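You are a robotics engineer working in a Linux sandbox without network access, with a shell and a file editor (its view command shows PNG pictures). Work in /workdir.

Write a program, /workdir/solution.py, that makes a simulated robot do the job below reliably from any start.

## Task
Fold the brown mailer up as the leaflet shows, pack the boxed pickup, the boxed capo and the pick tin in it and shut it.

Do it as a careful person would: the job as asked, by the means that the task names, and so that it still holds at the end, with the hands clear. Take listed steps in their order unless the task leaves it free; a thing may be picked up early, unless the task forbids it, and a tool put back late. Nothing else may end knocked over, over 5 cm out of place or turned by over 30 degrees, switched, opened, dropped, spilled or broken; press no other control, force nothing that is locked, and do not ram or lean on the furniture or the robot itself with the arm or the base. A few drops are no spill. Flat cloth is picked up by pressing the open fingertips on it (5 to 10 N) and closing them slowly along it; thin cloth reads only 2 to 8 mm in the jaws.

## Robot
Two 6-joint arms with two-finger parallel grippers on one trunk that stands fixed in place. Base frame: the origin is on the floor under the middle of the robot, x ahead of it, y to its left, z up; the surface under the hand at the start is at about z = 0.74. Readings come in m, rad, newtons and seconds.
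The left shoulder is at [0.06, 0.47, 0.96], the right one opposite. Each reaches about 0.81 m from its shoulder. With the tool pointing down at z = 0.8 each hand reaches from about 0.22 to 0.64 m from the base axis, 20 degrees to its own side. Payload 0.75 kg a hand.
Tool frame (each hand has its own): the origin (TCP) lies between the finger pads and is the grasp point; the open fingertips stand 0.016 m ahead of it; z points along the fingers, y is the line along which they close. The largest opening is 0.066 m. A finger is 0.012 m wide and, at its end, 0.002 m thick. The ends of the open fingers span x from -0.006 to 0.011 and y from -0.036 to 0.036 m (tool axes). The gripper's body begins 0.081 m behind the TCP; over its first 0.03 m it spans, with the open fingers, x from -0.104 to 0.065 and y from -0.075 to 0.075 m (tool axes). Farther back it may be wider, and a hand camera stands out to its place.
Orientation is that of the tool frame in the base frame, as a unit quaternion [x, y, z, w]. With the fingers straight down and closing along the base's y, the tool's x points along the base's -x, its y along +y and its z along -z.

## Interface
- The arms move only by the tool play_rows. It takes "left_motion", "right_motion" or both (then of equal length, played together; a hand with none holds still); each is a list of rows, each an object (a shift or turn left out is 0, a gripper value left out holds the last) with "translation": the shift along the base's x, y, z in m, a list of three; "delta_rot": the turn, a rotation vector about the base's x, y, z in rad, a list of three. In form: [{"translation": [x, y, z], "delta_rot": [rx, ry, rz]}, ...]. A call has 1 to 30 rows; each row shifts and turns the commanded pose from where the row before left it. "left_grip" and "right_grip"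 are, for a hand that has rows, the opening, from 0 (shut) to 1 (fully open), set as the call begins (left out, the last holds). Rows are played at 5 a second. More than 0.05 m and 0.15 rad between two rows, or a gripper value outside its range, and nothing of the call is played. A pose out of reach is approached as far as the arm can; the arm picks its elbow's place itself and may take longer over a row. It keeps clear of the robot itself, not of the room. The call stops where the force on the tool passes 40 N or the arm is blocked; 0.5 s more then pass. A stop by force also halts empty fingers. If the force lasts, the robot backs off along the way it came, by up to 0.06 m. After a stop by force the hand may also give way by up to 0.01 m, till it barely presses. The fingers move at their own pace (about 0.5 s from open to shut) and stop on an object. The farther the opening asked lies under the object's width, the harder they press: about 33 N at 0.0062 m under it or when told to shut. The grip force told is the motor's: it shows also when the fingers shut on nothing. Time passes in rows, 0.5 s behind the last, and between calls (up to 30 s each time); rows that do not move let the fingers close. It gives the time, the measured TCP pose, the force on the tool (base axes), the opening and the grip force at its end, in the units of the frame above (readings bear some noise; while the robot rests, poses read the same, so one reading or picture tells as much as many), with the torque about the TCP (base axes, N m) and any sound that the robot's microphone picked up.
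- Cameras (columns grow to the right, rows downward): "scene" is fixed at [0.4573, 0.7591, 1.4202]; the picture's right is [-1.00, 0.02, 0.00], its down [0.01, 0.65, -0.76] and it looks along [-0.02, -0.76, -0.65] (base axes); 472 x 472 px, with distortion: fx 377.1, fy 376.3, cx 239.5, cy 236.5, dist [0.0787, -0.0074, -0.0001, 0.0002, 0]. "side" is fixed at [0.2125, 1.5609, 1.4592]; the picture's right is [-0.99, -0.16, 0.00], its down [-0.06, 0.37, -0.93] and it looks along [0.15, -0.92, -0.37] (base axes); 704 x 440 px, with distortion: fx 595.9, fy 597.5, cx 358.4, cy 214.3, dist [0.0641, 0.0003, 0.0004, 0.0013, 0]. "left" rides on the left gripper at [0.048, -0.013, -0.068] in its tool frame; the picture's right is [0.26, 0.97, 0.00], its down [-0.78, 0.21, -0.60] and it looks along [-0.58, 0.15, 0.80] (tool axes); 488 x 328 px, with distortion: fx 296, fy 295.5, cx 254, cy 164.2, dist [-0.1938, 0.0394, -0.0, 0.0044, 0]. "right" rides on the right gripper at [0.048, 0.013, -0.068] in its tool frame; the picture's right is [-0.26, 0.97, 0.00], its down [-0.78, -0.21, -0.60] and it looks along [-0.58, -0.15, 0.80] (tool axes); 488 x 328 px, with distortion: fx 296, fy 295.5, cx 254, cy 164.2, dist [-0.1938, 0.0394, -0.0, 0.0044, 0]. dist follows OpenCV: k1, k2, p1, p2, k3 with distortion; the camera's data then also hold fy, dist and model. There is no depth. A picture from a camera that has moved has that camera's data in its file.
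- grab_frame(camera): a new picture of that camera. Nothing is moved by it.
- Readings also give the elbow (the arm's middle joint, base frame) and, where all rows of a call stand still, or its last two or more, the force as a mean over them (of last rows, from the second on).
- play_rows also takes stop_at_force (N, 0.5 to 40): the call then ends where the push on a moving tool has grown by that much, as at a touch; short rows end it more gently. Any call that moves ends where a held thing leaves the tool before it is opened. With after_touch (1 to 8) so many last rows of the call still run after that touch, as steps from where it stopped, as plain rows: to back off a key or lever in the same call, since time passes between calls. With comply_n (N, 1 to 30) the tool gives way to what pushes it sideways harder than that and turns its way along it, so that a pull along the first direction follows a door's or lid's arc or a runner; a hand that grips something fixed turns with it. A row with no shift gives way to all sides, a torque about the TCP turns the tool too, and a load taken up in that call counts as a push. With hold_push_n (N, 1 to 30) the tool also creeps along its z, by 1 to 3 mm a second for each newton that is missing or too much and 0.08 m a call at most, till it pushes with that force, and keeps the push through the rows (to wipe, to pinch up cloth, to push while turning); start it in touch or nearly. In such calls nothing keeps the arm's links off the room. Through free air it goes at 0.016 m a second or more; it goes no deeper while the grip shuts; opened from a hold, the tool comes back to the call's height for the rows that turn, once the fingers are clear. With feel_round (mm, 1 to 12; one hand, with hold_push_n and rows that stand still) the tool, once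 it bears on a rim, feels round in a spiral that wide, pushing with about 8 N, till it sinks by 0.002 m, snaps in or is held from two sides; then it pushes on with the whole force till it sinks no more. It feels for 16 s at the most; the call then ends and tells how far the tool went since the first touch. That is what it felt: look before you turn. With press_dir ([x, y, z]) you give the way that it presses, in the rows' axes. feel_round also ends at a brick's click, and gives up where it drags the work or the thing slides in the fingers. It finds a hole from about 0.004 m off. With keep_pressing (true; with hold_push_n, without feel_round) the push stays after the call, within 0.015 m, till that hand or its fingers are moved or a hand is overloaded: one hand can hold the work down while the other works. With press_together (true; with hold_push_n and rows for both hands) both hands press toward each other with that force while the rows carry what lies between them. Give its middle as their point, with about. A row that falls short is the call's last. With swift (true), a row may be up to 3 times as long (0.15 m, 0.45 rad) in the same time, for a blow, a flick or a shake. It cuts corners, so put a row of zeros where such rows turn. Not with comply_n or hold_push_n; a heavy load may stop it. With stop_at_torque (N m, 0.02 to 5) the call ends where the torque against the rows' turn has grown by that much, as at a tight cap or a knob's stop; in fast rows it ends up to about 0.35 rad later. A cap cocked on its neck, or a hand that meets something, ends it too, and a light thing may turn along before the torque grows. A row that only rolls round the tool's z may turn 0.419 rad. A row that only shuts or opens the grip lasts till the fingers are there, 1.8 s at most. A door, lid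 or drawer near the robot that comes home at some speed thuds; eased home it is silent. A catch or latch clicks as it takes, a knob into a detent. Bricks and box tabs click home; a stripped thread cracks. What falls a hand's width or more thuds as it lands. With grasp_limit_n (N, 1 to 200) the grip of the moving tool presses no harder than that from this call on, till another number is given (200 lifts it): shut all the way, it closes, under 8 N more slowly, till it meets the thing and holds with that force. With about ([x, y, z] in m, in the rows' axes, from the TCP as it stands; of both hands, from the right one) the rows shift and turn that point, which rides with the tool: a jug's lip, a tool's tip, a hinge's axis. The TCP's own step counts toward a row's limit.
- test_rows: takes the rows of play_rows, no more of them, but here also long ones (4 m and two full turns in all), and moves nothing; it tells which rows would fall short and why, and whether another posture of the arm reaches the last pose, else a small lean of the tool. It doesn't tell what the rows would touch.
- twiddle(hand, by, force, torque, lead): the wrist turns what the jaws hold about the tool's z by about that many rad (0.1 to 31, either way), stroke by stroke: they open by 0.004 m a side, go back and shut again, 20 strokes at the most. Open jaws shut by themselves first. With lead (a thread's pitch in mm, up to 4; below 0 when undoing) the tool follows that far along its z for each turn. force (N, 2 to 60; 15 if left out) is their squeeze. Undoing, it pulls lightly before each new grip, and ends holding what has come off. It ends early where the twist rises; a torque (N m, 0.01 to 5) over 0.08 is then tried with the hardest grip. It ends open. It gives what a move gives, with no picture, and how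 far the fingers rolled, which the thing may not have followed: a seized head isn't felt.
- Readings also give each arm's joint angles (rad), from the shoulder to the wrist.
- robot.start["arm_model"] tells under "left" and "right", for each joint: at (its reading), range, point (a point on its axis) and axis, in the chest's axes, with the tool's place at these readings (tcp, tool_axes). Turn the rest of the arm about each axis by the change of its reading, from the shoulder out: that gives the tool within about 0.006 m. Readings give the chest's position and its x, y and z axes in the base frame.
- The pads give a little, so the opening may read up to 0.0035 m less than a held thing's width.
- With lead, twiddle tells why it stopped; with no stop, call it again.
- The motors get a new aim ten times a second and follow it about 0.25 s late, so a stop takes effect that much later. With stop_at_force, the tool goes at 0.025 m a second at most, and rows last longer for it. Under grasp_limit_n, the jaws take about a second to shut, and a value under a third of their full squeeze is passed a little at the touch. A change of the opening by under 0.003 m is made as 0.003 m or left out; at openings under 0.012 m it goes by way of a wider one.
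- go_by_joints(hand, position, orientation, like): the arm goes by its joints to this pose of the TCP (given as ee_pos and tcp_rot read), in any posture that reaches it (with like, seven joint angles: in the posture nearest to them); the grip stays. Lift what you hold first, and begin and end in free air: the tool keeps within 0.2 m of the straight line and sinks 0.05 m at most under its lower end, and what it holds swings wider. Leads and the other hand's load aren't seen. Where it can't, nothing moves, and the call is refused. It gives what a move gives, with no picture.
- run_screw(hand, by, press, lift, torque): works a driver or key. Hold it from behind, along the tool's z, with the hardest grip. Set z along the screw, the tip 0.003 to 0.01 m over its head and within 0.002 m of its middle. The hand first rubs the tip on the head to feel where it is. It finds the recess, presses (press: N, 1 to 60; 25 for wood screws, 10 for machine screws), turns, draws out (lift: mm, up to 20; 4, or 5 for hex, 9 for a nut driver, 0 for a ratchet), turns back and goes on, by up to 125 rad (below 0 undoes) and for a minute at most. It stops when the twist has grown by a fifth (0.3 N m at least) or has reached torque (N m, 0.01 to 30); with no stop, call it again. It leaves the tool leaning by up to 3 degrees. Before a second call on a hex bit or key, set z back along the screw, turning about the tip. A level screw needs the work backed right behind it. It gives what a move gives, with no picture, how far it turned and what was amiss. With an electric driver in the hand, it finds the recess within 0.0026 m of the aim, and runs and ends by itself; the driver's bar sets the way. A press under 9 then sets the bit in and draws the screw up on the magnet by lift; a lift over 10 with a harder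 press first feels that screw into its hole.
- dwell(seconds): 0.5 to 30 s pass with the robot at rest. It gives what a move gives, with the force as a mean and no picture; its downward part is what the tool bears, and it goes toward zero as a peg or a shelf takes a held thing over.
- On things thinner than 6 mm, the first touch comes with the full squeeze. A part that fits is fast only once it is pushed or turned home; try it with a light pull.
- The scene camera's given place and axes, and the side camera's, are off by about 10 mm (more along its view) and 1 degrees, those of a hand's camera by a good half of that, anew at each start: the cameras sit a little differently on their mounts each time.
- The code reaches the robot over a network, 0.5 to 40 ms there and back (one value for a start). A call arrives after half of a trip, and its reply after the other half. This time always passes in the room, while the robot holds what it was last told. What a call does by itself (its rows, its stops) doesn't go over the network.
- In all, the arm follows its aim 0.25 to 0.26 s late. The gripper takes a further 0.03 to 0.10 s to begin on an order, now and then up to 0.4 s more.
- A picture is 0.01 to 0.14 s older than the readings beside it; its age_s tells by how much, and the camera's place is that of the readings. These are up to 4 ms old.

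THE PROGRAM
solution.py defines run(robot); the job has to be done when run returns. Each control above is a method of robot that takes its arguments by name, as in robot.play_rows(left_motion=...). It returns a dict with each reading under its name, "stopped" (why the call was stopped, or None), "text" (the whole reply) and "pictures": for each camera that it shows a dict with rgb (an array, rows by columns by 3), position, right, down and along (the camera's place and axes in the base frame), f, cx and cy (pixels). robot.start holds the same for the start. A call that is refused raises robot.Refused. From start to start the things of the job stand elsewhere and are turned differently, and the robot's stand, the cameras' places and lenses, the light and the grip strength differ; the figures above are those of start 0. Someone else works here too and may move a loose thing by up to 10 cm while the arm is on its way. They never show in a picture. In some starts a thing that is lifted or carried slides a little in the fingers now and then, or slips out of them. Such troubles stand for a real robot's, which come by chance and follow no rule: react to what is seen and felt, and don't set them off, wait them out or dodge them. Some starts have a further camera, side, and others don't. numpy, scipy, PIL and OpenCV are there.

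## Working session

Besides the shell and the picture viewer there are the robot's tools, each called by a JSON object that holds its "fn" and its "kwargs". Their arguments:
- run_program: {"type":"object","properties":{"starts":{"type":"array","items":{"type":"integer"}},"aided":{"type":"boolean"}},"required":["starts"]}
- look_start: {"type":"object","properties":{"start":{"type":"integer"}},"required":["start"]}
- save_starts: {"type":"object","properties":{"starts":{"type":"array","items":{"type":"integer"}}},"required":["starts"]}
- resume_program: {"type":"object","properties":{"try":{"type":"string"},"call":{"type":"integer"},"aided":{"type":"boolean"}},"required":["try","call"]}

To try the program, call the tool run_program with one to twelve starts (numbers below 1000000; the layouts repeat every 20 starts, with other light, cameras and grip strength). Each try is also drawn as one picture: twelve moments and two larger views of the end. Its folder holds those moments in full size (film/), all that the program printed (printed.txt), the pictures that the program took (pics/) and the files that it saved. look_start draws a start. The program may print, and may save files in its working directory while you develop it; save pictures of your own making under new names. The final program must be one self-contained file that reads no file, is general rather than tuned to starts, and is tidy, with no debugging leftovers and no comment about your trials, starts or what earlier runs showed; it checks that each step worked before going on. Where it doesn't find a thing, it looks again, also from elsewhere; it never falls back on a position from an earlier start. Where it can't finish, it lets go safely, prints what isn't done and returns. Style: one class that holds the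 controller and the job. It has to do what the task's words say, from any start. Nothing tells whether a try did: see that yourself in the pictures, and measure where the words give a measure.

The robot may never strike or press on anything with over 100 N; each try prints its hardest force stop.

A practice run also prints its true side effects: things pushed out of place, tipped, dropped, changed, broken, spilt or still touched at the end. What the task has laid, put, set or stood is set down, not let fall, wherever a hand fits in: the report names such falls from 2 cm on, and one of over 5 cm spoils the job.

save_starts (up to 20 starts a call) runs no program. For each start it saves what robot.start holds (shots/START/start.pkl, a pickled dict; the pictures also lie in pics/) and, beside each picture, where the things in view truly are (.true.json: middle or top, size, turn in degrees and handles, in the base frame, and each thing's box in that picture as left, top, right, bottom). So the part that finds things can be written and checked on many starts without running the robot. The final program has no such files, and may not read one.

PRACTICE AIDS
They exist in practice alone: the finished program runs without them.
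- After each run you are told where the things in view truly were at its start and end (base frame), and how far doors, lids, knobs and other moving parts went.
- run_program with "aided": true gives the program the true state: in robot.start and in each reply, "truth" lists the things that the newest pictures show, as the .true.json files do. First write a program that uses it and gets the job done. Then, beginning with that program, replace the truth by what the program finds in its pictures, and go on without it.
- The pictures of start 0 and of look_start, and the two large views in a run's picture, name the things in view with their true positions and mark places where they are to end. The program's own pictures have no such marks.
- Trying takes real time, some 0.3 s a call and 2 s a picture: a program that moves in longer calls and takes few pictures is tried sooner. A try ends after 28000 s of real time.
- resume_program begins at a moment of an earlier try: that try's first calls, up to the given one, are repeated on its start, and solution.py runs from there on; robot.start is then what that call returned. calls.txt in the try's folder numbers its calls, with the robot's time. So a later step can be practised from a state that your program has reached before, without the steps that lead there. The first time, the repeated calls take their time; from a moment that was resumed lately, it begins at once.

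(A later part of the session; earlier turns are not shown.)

```bash
cd /workdir; cat src/c_ops.py
```

```text
    # ---- holding and moving the mailer

    def touch_down(self, hand, pose, within=13):
        """Lower the hand past a pose until something holds it up; gives the pose where that is."""
        for depth in np.arange(-1, within, 1.3):
            before = self.tip(hand)[2, 3]
            self.move(hand, shift(-depth * UP) @ pose, step=3)
            above = self.tip(hand)[2, 3] - self.goal[hand][2, 3]
            if above > 1.5 and before - self.tip(hand)[2, 3] < 0.6:
                return shift(above * UP) @ self.goal[hand]
        raise Trouble(f'the {hand} hand touched nothing')

    def hold(self, hand, pose, force):
        """Press on the card with the shut fingertips."""
        self.travel(hand, shift(14 * UP) @ pose, grip=0)
        self.move(hand, self.touch_down(hand, shift(UP) @ pose, 20), push=-force * UP, least=3)

    def let_go(self, hand, grip=None, back=50):
        lift = 0 if hand in self.pinching else 8
        self.pinching.discard(hand)
        self.move(hand, shift(lift * UP) @ self.goal[hand], push=(0, 0, 0), grip=grip, least=2)
        way = [self.goal[hand] @ shift(0, 0, -far) for far in np.linspace(0, back, 5)[1:]]
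        self.move(hand, *(pose for pose in way if self.slack(hand, pose[None]) > BEYOND_REACH), step=20)

    def on_panel(self, panel, grip, folds=None):
        """The pose of a hand that has this grip on a panel, with some folds changed."""
        return self.box @ panel_poses({**self.folds, **(folds or {})})[panel] @ grip

    def pinch(self, hand, pose, wide=46, back=40):
        self.travel(hand, pose @ shift(0, 0, -back), grip=wide)
        self.move(hand, pose, step=10)
        self.move(hand, grip=0, least=4)
        self.peek('pinch', hand)  #DEV
        if self.width(hand) < 0.8:
            raise Trouble(f'the {hand} hand missed the card')
        self.pinching.add(hand)

    def turn(self, hand, panel, fold, angle, step=7):
        """Change a fold with a hand that has pinched a panel."""
        grip = inverse(self.on_panel(panel, np.eye(4))) @ self.goal[hand]
        angles = np.linspace(self.folds[fold], angle, int(abs(angle - self.folds[fold]) / step) + 2)[1:]
        way = {angle: self.on_panel(panel, grip, {fold: angle}) for angle in angles}
        self.unsure.add(fold)
        try:
            self.move(hand, *way.values(), turn=7.5)
        finally:
            self.folds[fold] = min(way, key=lambda angle: np.linalg.norm(turn_between(way[angle], self.goal[hand])))

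    def slide(self, spot, pose_for):
        """Take the mailer to a spot with the hands that hold it; once it has walls, it keeps off the goods while it turns."""
        start, spot = spot_of(self.box), np.array(spot)
        count = int(max(abs(spot - start) / (12, 12, 3)) * (3 if self.packed else 1)) + 1
        bow = Y * abs(spot - start)[2] / 4 * bool(self.folds['back'])
        boxes = [on_table(*(start + part * (spot - start) + np.sin(np.pi * part) * bow)) for part in np.arange(1, count + 1) / count]
        self.box = boxes[-1]
        self.move_hands({hand: [place(box) for box in boxes] for hand, place in pose_for.items()})

    def carry(self, hand, spot):
        grip = inverse(self.box) @ self.goal[hand]
        self.slide(spot, {hand: lambda box: box @ grip})

    def pitch(self, angle, about):
        """Tip the blank by its pinched ear, about a line across it."""
        self.move('left', self.box @ spin(X, angle, (0, about, 0)) @ inverse(self.box) @ self.goal['left'], step=4, least=2)

    def easy_pose(self, hand, point):
        """A pose at a point that leans toward the hand's shoulder as much as its reach needs."""
        x, y, _ = self.shoulder[hand] - point
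        bearing = np.degrees(np.arctan2(y, x))
        return hand_pose(point, bearing, np.clip((np.hypot(x, y) - 490) / 5, 0, 48), bearing)

    def drag(self, spot):
        """Move the flat blank with the fingertips of both hands, set wide apart; or with those of one, if only one reaches it."""
        ways = np.swapaxes(apply(on_table(*np.linspace(spot_of(self.box), spot, 3).T), DRAG_POINTS), 0, 1)
        reached = {hand: [way for way in ways if way[:, 0].min() > 238
                          and self.slack(hand, np.array([self.easy_pose(hand, point) for point in way])) > 0.06] for hand in HANDS}
        pairs = [dict(zip(HANDS, pair)) for pair in itertools.product(*reached.values()) if (pair[0] - pair[1])[:, 1].min() > 170]
        choices = pairs or [{hand: way} for hand in HANDS for way in reached[hand]]
        if not choices:
            raise Trouble('the blank is out of reach')
        middle, points = apply(self.box, (0, 50, 0)), {}
        chosen = min(choices, key=lambda choice: np.linalg.norm(np.mean([way[0] for way in choice.values()], 0) - middle)
                     + abs(np.ptp([way[0, 1] for way in choice.values()]) - 280))
        for hand, way in chosen.items():
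            self.hold(hand, self.easy_pose(hand, way[0]), 7)
            points[hand] = apply(inverse(self.box), self.goal[hand][:3, 3])
        for hand, way in chosen.items():
            self.move(hand, push=3 * (way[1] - way[0]) / max(np.linalg.norm(way[1] - way[0]), 6) - 7 * UP)
        self.slide(spot, {hand: lambda box, hand=hand: self.easy_pose(hand, apply(box, points[hand])) for hand in points})
        for hand in points:
            self.let_go(hand)

    # ---- folding a panel up from the table

    def close_lightly(self, hand, pose, force):
        """Make a small move while the jaws close with a light force, and wait until they are still."""
        before = self.width(hand)
        self.move(hand, pose, step=2, grip=20, squeeze=force)
        while before - self.width(hand) > 0.6:
            before = self.width(hand)
            self.wait(0.5)

    def catch_edge(self, hand, finger, length, enough):
        """Bend a flat panel past its springy range by the friction of one fingertip, which the jaws keep on its edge."""
        tilt = 7
        for attempt, force in enumerate((3.5, 4, 3)):
            outside = finger(0, length + 5, tilt, OPEN)
            self.travel(hand, shift(9 * UP) @ outside, height=15 if attempt else 90, grip=OPEN)
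            self.box = shift(UP * (self.touch_down(hand, outside) - outside)[2, 3]) @ self.box
            low = finger(0, length, tilt, OPEN)
            for rise in np.arange(-1.5, 4.5, 0.8):
                self.close_lightly(hand, shift(rise * UP) @ low, force)
            width, lift = self.width(hand), 0
            off = self.goal[hand] @ inverse(finger(3, length, tilt, width))
            for angle in np.arange(5.5, enough + 9, 2.5):
                before = self.width(hand)
                self.close_lightly(hand, shift(lift * UP) @ off @ finger(angle, length, tilt + max(0, angle - 20) / 3, width), force)
                lift = 0.6 * (self.goal[hand] - self.tip(hand))[2, 3] + 0.4 * lift
                self.line.append(f'{angle:.0f}:{self.now.get(self.watch, 0):.0f}/{self.width(hand):.0f}/{self.reading[hand + "_gripper_force"]:.0f}')  #DEV
                if self.width(hand) < (before - 2 if angle > enough else 24):
                    break
            self.move(hand, grip=OPEN, least=2)
            self.move(hand, finger(angle, length + 10, 15, OPEN), finger(10, length + 10, 15, OPEN), step=10)
            self.peek('caught', hand)  #DEV
            if angle > enough:
                return
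        raise Trouble('the edge did not come up')

    def finger_at(self, panel, along, camera):
        """A function that puts the outer finger at an angle and a radius from a flat panel's crease."""
        _, point, way, _ = PANELS[panel]
        frame = shift(*np.add(point, along), 0) @ spin(UP, np.degrees(np.arctan2(way[1], way[0])))
        self.watch = panel  #DEV

        def finger(angle, radius, tilt, width=36):
            place = spin(Y, -angle) @ shift(radius, 0, 0) @ spin(Y, angle + tilt)
            return self.box @ frame @ place @ shift(-width / 2, 0, 0) @ hand_pose((0, 0, 0), camera)

        return finger

    def push_over(self, hand, finger, length, top, tilt, lean, seconds, first, deep=21):
        """Push a panel up from its raised edge and over to a top angle, so that it comes to rest upright."""
        self.move(hand, *(finger(angle, length, tilt) @ shift(0, 0, np.clip(0.6 * length * cos_sin(angle)[1] / cos_sin(tilt)[0], 7, deep))
                          for angle in np.linspace(first, 90 - tilt, 8)), step=2.5)
        self.peek('up', hand)  #DEV
        sweep = [finger(angle, length - deep, np.interp(angle, (90, 125), (tilt, lean))) for angle in np.linspace(95 - tilt, top - 4, 10)]
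        self.move(hand, *sweep, step=7)
        self.peek('top', hand)  #DEV
        self.wait(seconds)
        self.move(hand, *sweep[::-1], shift(30 * UP) @ finger(65, length - 5, 24), step=12)
        self.peek('free', hand)  #DEV

    def fold_flat(self, hand, panel, along, length, camera, top, lean, seconds):
        """Fold up a flap. A side wall is pushed low down, or it might bend at the second of its twin creases."""
        tilt, deep, width = (8, 39, 54) if 'top' in panel else (24, 21, 36)
        finger = functools.partial(self.finger_at(panel, along, camera), width=width)
        first = np.clip(self.folds[panel] - 10, 0, 45)
        self.unsure.add(panel)
        if self.folds[panel] < 7:
            self.catch_edge(hand, self.finger_at(panel, along, camera), length, 37 if 'top' in panel else 22)
            self.move(hand, finger(5, length + 20, tilt), grip=width, step=8)
        else:
            self.travel(hand, finger(first + 5, length + 20, tilt), grip=width)
        self.move(hand, finger(first + 1.5, length + 5, tilt), step=4)
        self.push_over(hand, finger, length, top, tilt, lean, seconds, first + 8, deep)
        self.folds[panel] = 96 if 'top' in panel else 91

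    # ---- folding what stands

    def swing(self, hand, panel, grip, top, seconds, folds=None, rest=85):
        """Pinch a panel and fold it to a top angle, so that it comes to rest square."""
        self.pinch(hand, self.on_panel(panel, grip), wide=40)
        self.folds.update(folds or {})
        try:
            self.turn(hand, panel, panel, top)
        except Trouble:
            self.folds[panel] = SPRING_BACK * (self.folds[panel] - 11)
            self.unsure.discard(panel)
            raise
        self.peek('top', hand)  #DEV
        self.wait(seconds)
        if self.width(hand) < 0.8 or np.linalg.norm(self.shortfall(hand)) > 20:
            raise Trouble(f'the {panel} did not fold')
        self.turn(hand, panel, panel, rest)
        self.unsure.discard(panel)
        self.let_go(hand, 25)
        self.peek('free', hand)  #DEV

    def raise_outer(self, hand, slant):
        """Crease an outer wall by drawing its hooked inner wall inward."""
        side, panels = SIDE[hand], (hand + ' outer', hand + ' top')
        grip = grip_at(216 * side, 8, 90 + 90 * side, side) @ spin(Y, -slant)

        def poses(start, end):
            return [self.on_panel(hand + ' inner', grip, dict(zip(panels, angles))) for angles in np.linspace(start, end, 10)]

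        way = poses([self.folds[panel] for panel in panels], (74, 36))
        self.pinch(hand, way[0])
        self.unsure |= set(panels)
        self.move(hand, *way[1:], push=-1.5 * side * self.box[:3, 0])
        self.peek('raised', hand)  #DEV
        self.wait(5)
        self.move(hand, *poses((74, 36), (42, 70))[1:], push=(0, 0, 0))
        self.let_go(hand, 40)
        self.folds.update(zip(panels, (36, 80)))

    def straddle(self, hand, slant, angle, tilt, radius, width):
        """Open jaws over a side wall, of which the outer finger bears on the wall."""
        side = SIDE[hand]
        wall = self.box @ shift(0, 2.2 * slant - 64, 0) @ spin(UP, 90 - 90 * side) @ shift(103.2, 0, CARD / 2) @ spin(Y, -angle)
        touch = 69.2 if angle + tilt < 90 else radius
        return (wall @ shift(touch, 0, -CARD / 2) @ spin(Y, angle + tilt) @ shift(-width / 2, 0, radius - touch)
                @ hand_pose((0, 0, 0), -90 * side) @ spin(Y, -slant))

    def roll(self, hand, slant):
        first = self.folds[hand + ' outer']
        entry = self.straddle(hand, slant, first - 6, 55, 58, OPEN)
        self.travel(hand, entry @ shift(0, 0, -45), grip=OPEN)
        self.move(hand, entry, step=8)
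        self.unsure |= {hand + ' outer', hand + ' top'}
        self.peek('straddle', hand)  #DEV
        self.move(hand, *(self.straddle(hand, slant, angle, np.interp(angle, (55, 90), (55, 42)), 55, OPEN)
                          for angle in np.linspace(first, 90, 10)), step=6, push=-2 * SIDE[hand] * self.box[:3, 0])
        self.peek('upright', hand)  #DEV
        for tilt, radius, width in ((22, 55, OPEN), (10, 55, 56), (3, 46, 50), (3, 35, 46), (3, 27, 41), (3, 24, 32), (0, 24, 25)):
            self.move(hand, self.straddle(hand, slant, 90, tilt, radius, width), grip=width, step=4, turn=4)
        self.peek('rolled', hand)  #DEV
        self.latch(hand, self.straddle(hand, slant, 90, 0, self.tip(hand)[2, 3] - self.box[2, 3] - CARD / 2, 14))
        self.folds.update({hand + ' outer': 90, hand + ' top': 82, hand + ' inner': 98})
        self.unsure -= {hand + ' outer', hand + ' top'}

    def latch(self, hand, pose):
        """Squeeze the inner wall home in pulses, for its tabs drag on the floor; between them the jaws slide lower."""
        self.clicks = 0
        for pulse in range(15):
            self.move(hand, pose, grip=0, least=3, push=(0, 0, 0))
            self.peek('shut', hand)  #DEV
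            if self.width(hand) < 5:
                raise Trouble('the side wall is not in the jaws')
            if self.width(hand) < 9.5:
                self.pinching.add(hand)
                return self.press_tabs(hand)
            if self.width(hand) > 14:
                self.move(hand, spin(self.box[:3, 1], min(7 + pulse / 2, 11) * SIDE[hand], pose[:3, 3]) @ pose, turn=3)
                self.peek('rock', hand)  #DEV
            self.move(hand, grip=0, squeeze=5, least=3)
            self.move(hand, pose, turn=3)
            if pulse > 2 and self.width(hand) > 17 and pose[2, 3] > self.box[2, 3] + 25:
                self.move(hand, push=-11 * UP, least=3)
                pose = shift((self.tip(hand) - pose)[2, 3] * UP) @ pose
                self.move(hand, pose, push=(0, 0, 0))
            self.peek('light', hand)  #DEV
        raise Trouble('the inner wall did not come home')

    def press_tabs(self, hand):
        """Bear down on a pinched side wall until its tabs click into the floor."""
        self.move(hand, grip=0, squeeze=5, least=4)
        self.move(hand, grip=0, squeeze=20, least=3)
        for force in range(8, 27, 2):
            self.move(hand, push=-force * UP, least=3)
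            self.peek(f'f{force}', hand)  #DEV
            if self.clicks and force > 14:
                self.latched.add(hand)
                break
        self.move(hand, push=(0, 0, 0), least=2)
        self.move(hand, grip=0, least=2)
        self.peek('latched', hand)  #DEV

    def hold_wall(self, hand):
        self.pinch(hand, self.straddle(hand, 33, 90, 0, 42, 10), wide=44, back=55)

    def hold_front(self, hand, x, slant):
        bearing = 90 - 90 * SIDE[hand]
        self.pinch(hand, self.box @ hand_pose((x * SIDE[hand], -60, 50), bearing, slant, bearing), wide=30, back=32)
        self.box = self.box @ shift(0, apply(inverse(self.box), self.tip(hand)[:3, 3])[1] + 61, 0)

    # ---- packing

    def goods_grip(self, item, width):
        """A slanted grip across a thing that lies at a pose, rolled only as far as the arm's reach makes necessary."""
        grips = {(camera, roll): item @ shift(0, 0, max(7, 3 + (width / 2 + 4) * abs(cos_sin(roll)[1]))) @ spin(X, roll)
                 @ hand_pose((0, 0, 0), camera, PACK_SLANT, camera + 180) for camera in (0, 180) for roll in range(-18, 19, 3)}
        slacks = {key: self.slack('right', np.array([grip, shift(35 * UP) @ grip])) for key, grip in grips.items()}
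        best = max(grips, key=lambda key: min(slacks[key], 0.04) + slacks[key] / 1000 - abs(key[1]) / 5000 - (key[1] / 18) ** 6 / 8)
        return grips[best] if slacks[best] > BEYOND_REACH + 0.02 else None

    def draw_nearer(self, item, size):
        """Slide a thing toward the right shoulder with the fingertips on its top."""
        top = apply(item, size[2] * UP)
        self.hold('right', self.easy_pose('right', top), 5)
        self.move('right', shift(40 * unit((self.shoulder['right'] - top) * (1, 1, 0))) @ self.goal['right'], step=5)
        self.let_go('right')

    def pick(self, name, item, size):
        grip = self.goods_grip(item, size[1])
        if grip is None:
            self.draw_nearer(item, size)
            raise Trouble(f'the {name} was out of reach')
        self.travel('right', shift(40 * UP) @ grip, grip=OPEN)
        view = self.snap('right')
        if self.share_of(view, cv2.dilate(self.tinted(view, *GOODS[name][1]), np.ones((21, 21))),
                         apply(item, (BLOCK * size)[BLOCK[:, 2] > 0])) < 0.6:
            raise Trouble(f'the {name} is no longer there')
        rolled = abs(grip[2, 1]) > 0.15
        self.move('right', grip, step=8, grip=min(OPEN, size[1] + 12) if rolled else None)
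        low = self.touch_down('right', shift(-3 * UP) @ grip, 20)
        if (low - grip)[2, 3] > 4:
            raise Trouble(f'something is in the way beside the {name}')
        if not rolled:
            self.move('right', shift(4.5 * UP) @ low)
        self.move('right', grip=0, squeeze=14, least=6)
        self.pinching.add('right')
        self.picked_at = low
        self.move('right', shift(25 * UP) @ grip, step=8)
        self.peek('picked', 'right')  #DEV
        self.check_held(name, size)

    def check_held(self, name, size):
        if abs(self.width('right') - size[1]) > 6:
            raise Trouble(f'the {name} is not in the hand')

    def set_down(self, pose):
        """Lower what the right hand holds until it stands, and leave it there."""
        self.move('right', shift(6 * UP) @ pose, step=10)
        self.move('right', self.touch_down('right', pose))
        self.pinching.discard('right')
        self.picked_at = None
        self.move('right', grip=min(self.width('right') + 8, OPEN), least=2)
        self.peek('placed', 'right')  #DEV
        self.move('right', shift(85 * UP) @ self.goal['right'], step=12)

    def place(self, name, size):
        x = GOODS[name][2]
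        grip = shift(x, 5, CARD + 7) @ spin(Y, -x / 7) @ hand_pose((0, 0, 0), 90, PACK_SLANT, -90)
        self.travel('right', shift(85 * UP) @ self.box @ grip, height=115)
        self.check_held(name, size)
        self.look('left')
        self.park('left')
        if not self.lies_at(PACK_SPOT, (25, 25, 8)):
            raise Trouble('the mailer has moved')
        self.move('right', shift(85 * UP) @ self.box @ grip, step=10)
        self.check_held(name, size)
        self.peek('over', 'right')  #DEV
        self.set_down(self.box @ grip)
        self.packed = True

    # ---- shutting

    def wing_pusher(self, hand, angle, slant=28):
        """Open jaws beside the standing lid, of which the front finger bears on a wing."""
        side = SIDE[hand]
        point = apply(panel_poses({**self.folds, hand + ' wing': angle})[hand + ' wing'], (140 * side, 192, -1))
        return self.box @ hand_pose(point + (0, OPEN / 2, 0), 90 - 90 * side, 90 - slant, 90 - 90 * side)

    def fold_wing(self, hand):
        """Push a wing round with one finger, then squeeze it toward the lid, so that it comes to rest just past square."""
        sweep = [self.wing_pusher(hand, angle) for angle in np.linspace(-25, 120, 14)]
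        self.travel(hand, sweep[0], height=170, grip=OPEN)
        self.unsure.add(hand + ' wing')
        for pose in sweep[1:]:
            self.move(hand, pose, step=6, push=np.clip(self.push[hand] + 0.12 * self.shortfall(hand) * (1, 1, 0), -7, 7))
            self.line.append(f'{self.now.get(hand + " wing", 0):.0f}/{np.linalg.norm(self.push[hand]):.1f}/{np.linalg.norm(self.shortfall(hand)):.0f}')  #DEV
        self.peek('swept', hand)  #DEV
        blocked = np.linalg.norm(self.shortfall(hand)) > 15
        if not blocked:
            for width, deeper in ((44, 7), (26, 12), (14, 15)):
                self.move(hand, shift(-deeper * SIDE[hand] * self.box[:3, 0]) @ sweep[-1], grip=width, step=3, push=(0, 0, 0))
            self.peek('top', hand)  #DEV
            self.wait(8)
        self.move(hand, *sweep[:7:-1], sweep[8] @ shift(0, 0, -45), grip=OPEN, step=8, push=(0, 0, 0))
        if blocked:
            raise Trouble(f'the {hand} wing did not fold')
        self.folds[hand + ' wing'] = 96
        self.unsure.discard(hand + ' wing')
        self.peek('free', hand)  #DEV

    def over_lid(self, point, tilt, finger, width):
        """Jaws across the lid's front crease, with the front (-1) or the rear (1) fingertip at a point."""
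        return (self.box @ shift(point) @ spin(X, tilt) @ shift(0, -finger * width / 2, 0)
                @ hand_pose((0, 0, 0), 180, SHUT_SLANT, 180))

    def lid_points(self, lid, tuck):
        poses = panel_poses({**self.folds, 'lid': lid, 'tuck': tuck})
        return apply(poses['tuck'], (-15, 289, 0)), apply(poses['lid'], (-15, 211, 0))

    def tuck_in(self, hand):
        """Bow the lid by its tuck flap, and squeeze the flap in behind the front wall."""
        first, rest = max(self.folds['lid'], 0), self.folds['tuck']
        self.travel(hand, self.over_lid(self.lid_points(first, rest - 20)[0], 0, -1, 62), height=250, grip=62)
        self.unsure |= {'lid', 'tuck'}
        for lid, tuck, width in ((0, rest, 62), (5, 82, 62), (10, 99, 56), (18, 103, 46), (30, 108, 46), (42, 111, 46), (55, 112, 46), (68, 112, 46)):
            lid = max(lid, first)
            tilt = max(0, lid + tuck / 2 - 90)
            self.move(hand, self.over_lid(self.lid_points(lid, tuck)[0], tilt, -1, width), grip=width, step=4, turn=4)
            self.folds.update(lid=lid, tuck=tuck)
            self.peek(f'{lid:.0f},{tuck:.0f},{width:.0f}', hand)  #DEV

    def press_lid(self, hand):
        """Press the lid home with one fingertip, which feels whether it gets there."""
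        for lid, tilt in ((70, 12), (80, 8), (91, 5)):
            self.move(hand, self.over_lid(self.lid_points(lid, 90)[1], tilt, 1, OPEN), grip=OPEN, step=4, turn=4)
            self.peek(f'{lid}', hand)  #DEV
        self.move(hand, push=-8 * UP, least=4)
        self.peek('pressed', hand)  #DEV
        self.wait(15)
        gap = -self.shortfall(hand)[2]
        self.folds.update(lid=90 - max(gap - 2, 0) * 2 / 3, tuck=90)
        self.unsure -= {'lid', 'tuck'}
        self.let_go(hand)
        self.peek('free', hand, 'side')  #DEV
        if gap > 7:
            raise Trouble('the lid does not go down')
```

```bash
cd /workdir; cat src/d_job.py; cat d2/devsub.py
```

```text
    # ---- the job

    def lies_at(self, spot, within=(10, 10, 3.5)):
        return (abs(spot_of(self.box) - spot) < within).all()

    def expect(self, hand, panel, least):
        """Look whether a panel stands at the angle that it should have reached."""
        self.unsure.add(panel)
        self.look(hand)
        if self.folds[panel] < least:
            raise Trouble(f'the {panel} panel stands at {self.folds[panel]:.0f} degrees')

    def hold_ear(self, grip):
        """Take the mailer by its left back ear; if it has tipped back, set its floor down."""
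        if 'left' not in self.pinching:
            self.pinch('left', self.on_panel('left back ear', grip))
            if self.folds['floor'] > 3:
                self.turn('left', 'left back ear', 'floor', 0)

    def bring(self, hand, spot):
        """Carry the mailer to a spot with the hand that pinches it, and look with the other."""
        for _ in range(3):
            if not self.lies_at(spot, (5, 5, 2)):
                self.park(OTHER[hand])
                self.carry(hand, spot)
            self.look(OTHER[hand])
            if self.lies_at(spot, (7, 7, 2.5)):
                return
        if not self.lies_at(spot, (14, 14, 5)):
            raise Trouble('the mailer does not come along')

    def bring_by_ear(self, grip, spot):
        if not self.lies_at(spot):
            self.hold_ear(grip)
            self.bring('left', spot)

    def bring_by_wall(self, spot):
        if 'right' not in self.pinching:
            self.hold_wall('right')
        self.bring('right', spot)

    def lay_out(self, spot, within):
        """Bring the blank to where both hands reach its flaps."""
        for _ in range(6):
            if self.lies_at(spot, within):
                return
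            if self.folds['left back ear'] > 60:
                self.hold_ear(LOW_EAR_GRIP)
                self.bring('left', spot)
                self.let_go('left', 30)
            else:
                self.drag(spot)
            self.park('right')
            self.look('left')
        if not self.lies_at(spot, (18, 18, 6)):
            raise Trouble('the blank does not slide')

    def survey(self):
        self.calibrate(4)
        self.lay_out(FLAT_SPOT, (11, 11, 4))
        self.park('right')
        self.calibrate(7)

    def fold_up(self, hand, panel, holder, *how):
        """Fold a flap up from the table, while the other hand holds the blank down."""
        self.lay_out(HOOK_SPOT if 'top' in panel else FLAT_SPOT, (15, 15, 5))
        self.park(hand)
        self.hold(OTHER[hand], self.box @ holder, 13)
        self.look(hand)
        if np.linalg.norm((self.box @ holder - self.goal[OTHER[hand]])[:2, 3]) > 14:
            raise Trouble('the blank has moved')
        self.fold_flat(hand, panel, *how)
        self.expect(hand, panel, 78)
        self.let_go(OTHER[hand])

    def left_back_ear(self):
        self.fold_up('left', 'left back ear', hand_pose((75, 92, CARD), 0, 30, 0), (0, 92), 58.5, 90, 153, 24, 15)

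    def right_back_ear(self):
        self.fold_up('right', 'right back ear', hand_pose((-45, 92, CARD), 270, 18, 240), (0, 92), 58.5, -90, 155, 33, 15)

    def left_hook(self):
        self.fold_up('left', 'left top', hand_pose((60, 0, CARD), 0, 30, 0), (0, 0), 74, 90, 170, 20, 5)

    def right_hook(self):
        self.fold_up('right', 'right top', hand_pose((-40, 0, CARD), 270, 20, 150), (0, 0), 74, -90, 170, 25, 5)

    def front_wall(self):
        """Lift the blank by its ear for a finger to go under the front wall; then hold the floor down and fold."""
        finger, first = self.finger_at('front', (40, 0), -90), np.clip(self.folds['front'], 0, 45)
        self.park('right')
        self.hold_ear(LOW_EAR_GRIP)
        if spot_of(self.box)[2] < TURNING_SPOT[2] - 10:
            self.pitch(7, -131)
            self.carry('left', TURNING_SPOT)
            self.carry('left', FRONT_SPOT)
            self.pitch(-7, -131)
            self.peek('turned', 'left')  #DEV
        self.bring('left', FRONT_SPOT)
        self.pitch(-6.5, 210)
        under = finger(first + 6, 55, 45, OPEN)
        self.travel('right', under @ shift(0, 0, -45), grip=OPEN)
        self.move('right', under, step=5)
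        self.peek('under', 'right')  #DEV
        self.pitch(3.5, 210)
        self.let_go('left', 30)
        self.hold('left', self.box @ hand_pose((40, 28, CARD + 3), 180, 40, 100), 15)
        self.peek('held', 'right')  #DEV
        self.unsure.add('front')
        self.box = self.box @ shift(0, 3, 0)
        self.move('right', finger(first + 18, 69.1, 42) @ shift(0, 0, 17), grip=36, least=4)
        self.push_over('right', finger, 69.1, 162, 42, 42, 15, first + 20)
        self.folds.update({'front': 80, 'left front ear': -12, 'right front ear': -12})
        self.expect('right', 'front', 68)
        self.let_go('left')

    def raise_back(self, top):
        """Fold the half raised back wall further by its pinched ear; bearing down on it keeps the mailer in place."""
        self.move('left', push=-10 * UP, least=2)
        self.turn('left', 'left back ear', 'back', top, step=4)
        self.peek('back up', 'left')  #DEV

    def back_wall(self):
        """Crease the back wall. At first the right fingertips stand before the front wall, or the mailer would slide along."""
        self.park('right')
        self.hold_ear(MIDDLE_EAR_GRIP)
        self.bring('left', BACK_SPOT)
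        stop = self.box @ hand_pose((-65, -67, 7), -90, 42, -50)
        self.travel('right', stop @ shift(0, 0, -35), grip=0)
        self.move('right', stop, step=8)
        self.move('left', push=-3 * UP)
        self.turn('left', 'left back ear', 'back', 56, step=4)
        self.peek('half', 'left', 'right')  #DEV
        self.let_go('right', back=80)
        self.park('right')
        self.raise_back(86)
        self.expect('right', 'back', 70)
        self.move('left', push=(0, 0, 0), least=2)
        self.turn('left', 'left back ear', 'back', 46)

    def right_front_ear(self):
        self.park('right')
        self.hold_ear(MIDDLE_EAR_GRIP)
        self.bring('left', RIGHT_EAR_SPOT)
        self.swing('right', 'right front ear', grip_at(139, -106, 80, 1), 152, 8, {'front': 84})

    def crease_outer(self, hand, slant):
        if self.folds[hand + ' outer'] < 22:
            self.raise_outer(hand, slant)
            self.expect(hand, hand + ' outer', 22)

    def right_side(self):
        """Roll the right wall over both ears. The lid leans back a little at first, or its wing would bar the inner wall."""
        self.bring_by_ear(MIDDLE_EAR_GRIP, RIGHT_WALL_SPOT)
        if 'left' in self.pinching:
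            self.let_go('left', 30)
            self.unsure |= {'floor', 'back'}
            self.look('right')
        self.hold_ear(HIGH_EAR_GRIP)
        self.raise_back(86)
        self.expect('right', 'back', 74)
        self.turn('left', 'left back ear', 'back', 85)
        self.crease_outer('right', 45)
        self.raise_back(91)
        self.roll('right', 35)
        self.folds['back'] = 90
        self.unsure.discard('back')
        self.let_go('left', 30, 80)

    def left_front_ear(self):
        self.bring_by_wall(LEFT_EAR_SPOT)
        self.swing('left', 'left front ear', grip_at(-139, -106, 98, 1), 152, 8, {'front': 86})

    def left_side(self):
        self.bring_by_wall(LEFT_WALL_SPOT)
        self.crease_outer('left', 35)
        self.roll('left', 27)
        for hand in set(HANDS) - self.latched:
            self.clicks = 0
            self.press_tabs(hand)
        self.folds.update({panel: 90 for panel in PANELS if 'front' in panel or 'back' in panel})
        for hand in HANDS:
            self.let_go(hand, 30, 70)
        self.park('left')
        self.look('right')

    def pack(self, name):
        if not self.lies_at(PACK_SPOT):
            self.bring_by_wall(PACK_SPOT)
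            self.let_go('right', 30, 70)
        self.park('left')
        item, size = self.find_good(name)
        self.pick(name, item, size)
        self.place(name, size)
        place = self.box @ shift(GOODS[name][2], 0, CARD) @ spin(UP, 90)
        top = apply(place, (BLOCK * size * (0.6, 0.6, 1))[BLOCK[:, 2] > 0])
        view = self.peer(top, (200, 300))
        self.noted_good(view, name, [])  #DEV
        if self.share_of(view, cv2.dilate(self.tinted(view, *GOODS[name][1]), np.ones((15, 15))), top) < 0.5:
            raise Trouble(f'the {name} is not in its place')

    def tuck_flap(self):
        self.look('right')
        if not self.lies_at(SHUT_SPOT):
            self.bring_by_wall(SHUT_SPOT)
            self.let_go('right', 30, 60)
        self.steady('right')
        self.swing('left', 'tuck', grip_at(-68, 288, -20, 1), 112, 5, rest=58)

    def steady(self, hand):
        """Hold the mailer by its front wall, and look with the other hand."""
        if hand not in self.pinching:
            self.park(OTHER[hand])
            self.hold_front(hand, *{'left': (-5, 18), 'right': (25, 28)}[hand])
            self.move(hand, push=-5 * UP, least=2)
            self.look(OTHER[hand], steady=True)

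    def wing(self, hand):
        self.steady(OTHER[hand])
        self.fold_wing(hand)
        self.let_go(OTHER[hand], 30, 32)

    def lid(self):
        self.park('right')
        self.look('left', steady=True)
        if self.folds['lid'] < 68:
            self.tuck_in('left')
        else:
            self.travel('left', self.over_lid(self.lid_points(65, 90)[1], 12, 1, OPEN), height=150, grip=OPEN)
        self.press_lid('left')
        try:
            self.look('left', steady=True)
        except Trouble:
            self.unsure |= {'lid', 'tuck'}
            raise

    def steps(self):
        return {
            'finding the blank': self.survey,
            'folding the left back ear': self.left_back_ear,
            'folding the right back ear': self.right_back_ear,
            'creasing the left side wall': self.left_hook,
            'creasing the right side wall': self.right_hook,
            'folding the front wall': self.front_wall,
            'creasing the back wall': self.back_wall,
            'folding the right front ear': self.right_front_ear,
            'rolling the right side wall': self.right_side,
            'folding the left front ear': self.left_front_ear,
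            'rolling the left side wall': self.left_side,
            **{f'packing the {name}': functools.partial(self.pack, name) for name in GOODS},
            'folding the tuck flap': self.tuck_flap,
            'folding the left wing': functools.partial(self.wing, 'left'),
            'folding the right wing': functools.partial(self.wing, 'right'),
            'shutting the lid': self.lid}

    def clear_hands(self):
        """Put back what the right hand carries, let go of the mailer and take both hands out of the way."""
        if self.picked_at is not None and self.width('right') > 12:
            self.travel('right', shift(40 * UP) @ self.picked_at, height=115)
            self.set_down(self.picked_at)
        self.picked_at = None
        for hand in HANDS:
            if self.goal[hand][2, 3] < TABLE + 260:
                self.let_go(hand, min(self.width(hand) + 24, OPEN), 40)
        for hand in HANDS:
            self.park(hand)
        if self.folds['right inner'] < 45 and ('back' in self.unsure or self.folds['back'] > 4):
            self.unsure |= {'floor', 'back'}

    def succeeds(self, what, step):
        """Do a step; after a failure, see how things lie and try it again."""
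        for attempt in range(TRIES):
            try:
                if attempt:
                    self.clear_hands()
                    if step != self.survey:
                        self.look('left')
                step()
                return True
            except (Trouble, self.robot.Refused) as trouble:
                print(f'Trouble in {what}: {trouble}.')
                self.troubled(trouble)  #DEV
        return False

    def run(self):
        for hand in HANDS:
            self.go_home(hand)
        left = self.steps()
        for what, step in self.steps().items():
            if not self.succeeds(what, step):
                break
            del left[what]
        self.succeeds('taking the hands away', self.clear_hands)
        print('Not done: ' + ', '.join(left) + '.' if left else 'The mailer is folded, packed and shut.')


def run(robot):
    MailerPacker(robot).run()


import time, glob, pickle, sys, traceback
np.set_printoptions(precision=1, suppress=True, linewidth=200)
SHORT = {'front wall': 'front', 'back wall': 'back', 'lid': 'lid', 'tuck flap': 'tuck'}
for _s in HANDS:
    SHORT.update({f'{_s} {a}': f'{_s} {b}' for a, b in (('front ear', 'front ear'), ('back ear', 'back ear'), ('lid wing', 'wing'),
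                  ('outer wall', 'outer'), ('wall top', 'top'), ('inner wall', 'inner'))})
def brief(n): return ''.join(w[0] for w in n.split()).upper() if ' ' in n else n[0].upper()
class Dev(MailerPacker):
    def begin(s):
        s.log = []; s.n = 0; s.truth = {}; s.now = {}; s.line = []; s.take(s.robot.start)
    def take(s, r):
        for t in r.get('truth') or []:
            s.truth[t['name']] = t
            if 'now' in t and t['name'][13:] in SHORT: s.now[SHORT[t['name'][13:]]] = t['now']
    def call(s, control, **k):
        r = super().call(control, **k); s.n += 1; s.take(r)
        e = {a: b for a, b in r.items() if a not in ('pictures', 'text')}
        e.update(control=control, goal=dict(s.goal), box=s.box, folds=dict(s.folds), n=s.n, errors=dict(s.errors), sent=dict(s.sent), where=[f.name for f in traceback.extract_stack()[:-1] if 'solution' in f.filename][1:])
        if control == 'grab_frame': e['pic'] = (k['camera'], dict(r['pictures'][k['camera']], rgb=cv2.imencode('.png', r['pictures'][k['camera']]['rgb'])[1]))
        for w in ('click', 'thud', 'crack'):
            if w in r.get('text', ''): print('SOUND', s.n, [l for l in r['text'].split('\n') if w in l][0][-90:])
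        s.log.append(e); return r
    gauge = np.eye(4)
    def true_box(s, g=1):
        m = s.truth.get('brown mailer')
        if not m: return s.box
        return (s.gauge if g else np.eye(4)) @ on_table(m['centre'][0] * 1000, m['centre'][1] * 1000, m['yaw'])
    def trace(s, hand):
        p = apply(inverse(s.box), s.tip(hand)[:3, 3]); s.line.append(f'{p[2]:.1f}/{s.width(hand):.0f}')
    def peek(s, tag, *cams):
        if s.line: print('   ', ' '.join(s.line[i] for i in range(len(s.line)) if i % 3 == 0 or i == len(s.line) - 1)); s.line = []
        old = getattr(s, 'old', {})
        for c in cams:
            s.call('grab_frame', camera=c); s.log[-1]['tag'] = tag
        m = s.truth.get('brown mailer', {'tilt': 0}); d = spot_of(inverse(s.box) @ s.true_box())
        t = ' '.join(f'{brief(k)}={v:.0f}' for k, v in s.now.items() if abs(v - old.get(k, 0)) > 1.5)
        s.old = dict(s.now)
        h = ''.join(f" w{s.width(c):.1f} e{(s.box[:3,:3].T @ (s.tip(c) - s.goal[c])[:3, 3]).round()}" for c in cams if c in HANDS)
        print(f"{s.n} {tag}: box{d.round()}{' tilt%d' % m['tilt'] if m['tilt'] else ''} {t}{h}")
    def locate(s, tag='at', *cams):
        s.peek(tag, *(cams or ['scene'])); s.box = s.true_box(); s.folds.update(s.now)
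    def true_spot(s): return spot_of(s.true_box()) if 'brown mailer' in s.truth else np.zeros(3)
    def noted(s, views, found, unsure=()):
        v = views[-1]; st = found[0] if found else s.belief()
        s.log[-1].setdefault('noted', []).append(dict(belief=s.belief(), state={k: x for k, x in st.items() if isinstance(k, str)}, shake=st.get(v['key']), ok=bool(found), n=len(views), unsure=unsure, arm=v['arm'].astype(np.float32), now=dict(s.now), true=s.true_spot()))
        if not found: print(s.n, 'LOST', v['hand'], len(views), s.true_spot() - st['spot']); return
        a = s.agreement([v], st); d = found[1]
        print(f"{s.n} look {v['hand'][0]}{len(views)} {len(a)}:{a.mean():.2f} e{st['spot'] - s.true_spot()} d{d['spot'].max():.1f}", ' '.join(f"{brief(p)}={st[p][0]:.0f}({s.now.get(p, 0):.0f})~{d[p][0]:.0f}" for p in PANELS if p in d and (p in unsure or abs(st[p][0] - s.now.get(p, 0)) > 6)))
    def noted_good(s, view, name, found):
        t = s.truth.get(name); s.log[-1]['good'] = name, found
        if t and found:
            off, pose, size = min(found, key=lambda one: one[0]); e = spot_of(inverse(s.gauge) @ pose) - (t['centre'][0] * 1000, t['centre'][1] * 1000, t['yaw']); e[2] = (e[2] + 90) % 180 - 90
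            print(s.n, 'good', name, len(found), f'off {off:.1f} z {pose[2, 3]:.0f}', size, 'e', e)
        elif t: print(s.n, 'no fit', name, 'in box', spot_of(inverse(s.true_box(0)) @ on_table(t['centre'][0] * 1000, t['centre'][1] * 1000, t['yaw'])), t['centre'][2], t['tilt'])
    def calibrated(s, views, fingers, state, doubt, shakes):
        k = np.r_[[57.3] * 6, 1, 1, 1, [57.3] * 3]
        s.gauge = on_table(*state['spot']) @ inverse(s.true_box(0))
        print('CAL', state['spot'] - spot_of(s.true_box(0)), 'shakes', np.round(shakes).astype(int), 'agree', min(s.agreement([v], state).mean() for v in views).round(2), [f'{len(a)}:{a.mean():.2f}' for v in fingers for a in [s.agreement([v], state)]])
        for v in fingers: print('   ', v['hand'], state[v['hand']] * k)
    def look(s, hand, steady=False):
        unsure = set(s.unsure)
        try: super().look(hand, steady); lost = False
        except Trouble as e:
            if not (HELP and s.truth and 'seen' in str(e)): raise
            lost = True; s.unsure.clear()
        if not s.truth: return
        now = dict(s.now)
        for h in HANDS:
            if s.folds[h + ' inner'] < 45: now[h + ' top'] = now.get(h + ' top', 0) + now.get(h + ' inner', 0); now[h + ' inner'] = 0
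        now['floor'] = s.truth['brown mailer']['tilt'] if now.get('back', 0) > 20 else 0
        bad = {p: round(now[p]) for p in now if abs(now[p] - s.folds[p]) > (12 if p in unsure else 22) and not (p == 'floor' and now[p] < 12)}
        if lost or bad or (now['floor'] < 3 and not s.lies_at(s.true_spot(), (8, 8, 3))):
            for p in (print, say): p('WRONG', s.n, lost, bad, {p: round(s.folds[p]) for p in bad}, (spot_of(s.box) - s.true_spot()).round())
            if HELP: s.box = s.true_box(); s.folds.update(bad)
    def find_good(s, name, last=None):
        try: found = super().find_good(name, last)
        except Trouble:
            if not (HELP and s.truth): raise
            found = None
        t = s.truth.get(name)
        if t:
            true = s.gauge @ shift(BOARD * UP) @ on_table(t['centre'][0] * 1000, t['centre'][1] * 1000, t['yaw'])
            if not found or np.linalg.norm((found[0] - true)[:2, 3]) > 10:
                for p in (print, say): p('WRONG', s.n, name, found and spot_of(found[0]) - spot_of(true))
                if HELP: found = true, GOODS[name][0]
        return found
    def troubled(s, e):
        for p in (print, say): p('TROUBLE', s.n, e, [f.name for f in traceback.extract_tb(e.__traceback__)][1:5])
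        s.peek('trouble', 'scene', 'left', 'right')
    def check(s, name):
        s.wait(.5)
        pickle.dump({k: v for k, v in s.__dict__.items() if k not in ('robot', 'log')}, open(f'ck_{name}.pkl', 'wb'))
        print('CHECK', name, s.n, f"t={s.reading['clock']:.0f}", spot_of(s.box).round(), ' '.join(f'{brief(k)}={v:.0f}' for k, v in s.now.items() if abs(v) > 1.5))
def run(robot):
    global print, say
    out = open('out.txt', 'w'); say = print; print = functools.partial(say, file=out, flush=True)
    d = Dev.__new__(Dev); todo = None; ck = RESUME and pickle.load(open(glob.glob(f'/workdir/runs/{RESUME[0]}*/ck_{RESUME[1]}.pkl')[0], 'rb'))
    if ck:
        d.__dict__.update(dict(unsure=set(), picked_at=None, adrift=set())); d.__dict__.update(ck); d.robot = robot; d.log = []; robot.start = dict(robot.start, pictures=d.start0['pictures'])
    else:
        d.__init__(robot); d.begin(); d.start0 = robot.start
        for h in HANDS: d.go_home(h)
    done = ''
    try:
        for i, (what, step) in enumerate(d.steps().items()):
            if (ck and i <= RESUME[1]) or i > UNTIL: continue
            if not d.succeeds(what, step): break
            d.check(i); done = what
        if UNTIL > 16: d.clear_hands(); d.peek('end', 'scene')
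    finally:
        say('last done:', done, f'cpu {time.process_time():.0f}')
        pickle.dump(dict(log=d.log, mount=d.mount, start=d.start0), open('log.pkl', 'wb'))
HELP = False; RESUME = None; UNTIL = 99; TRIES = 3
```

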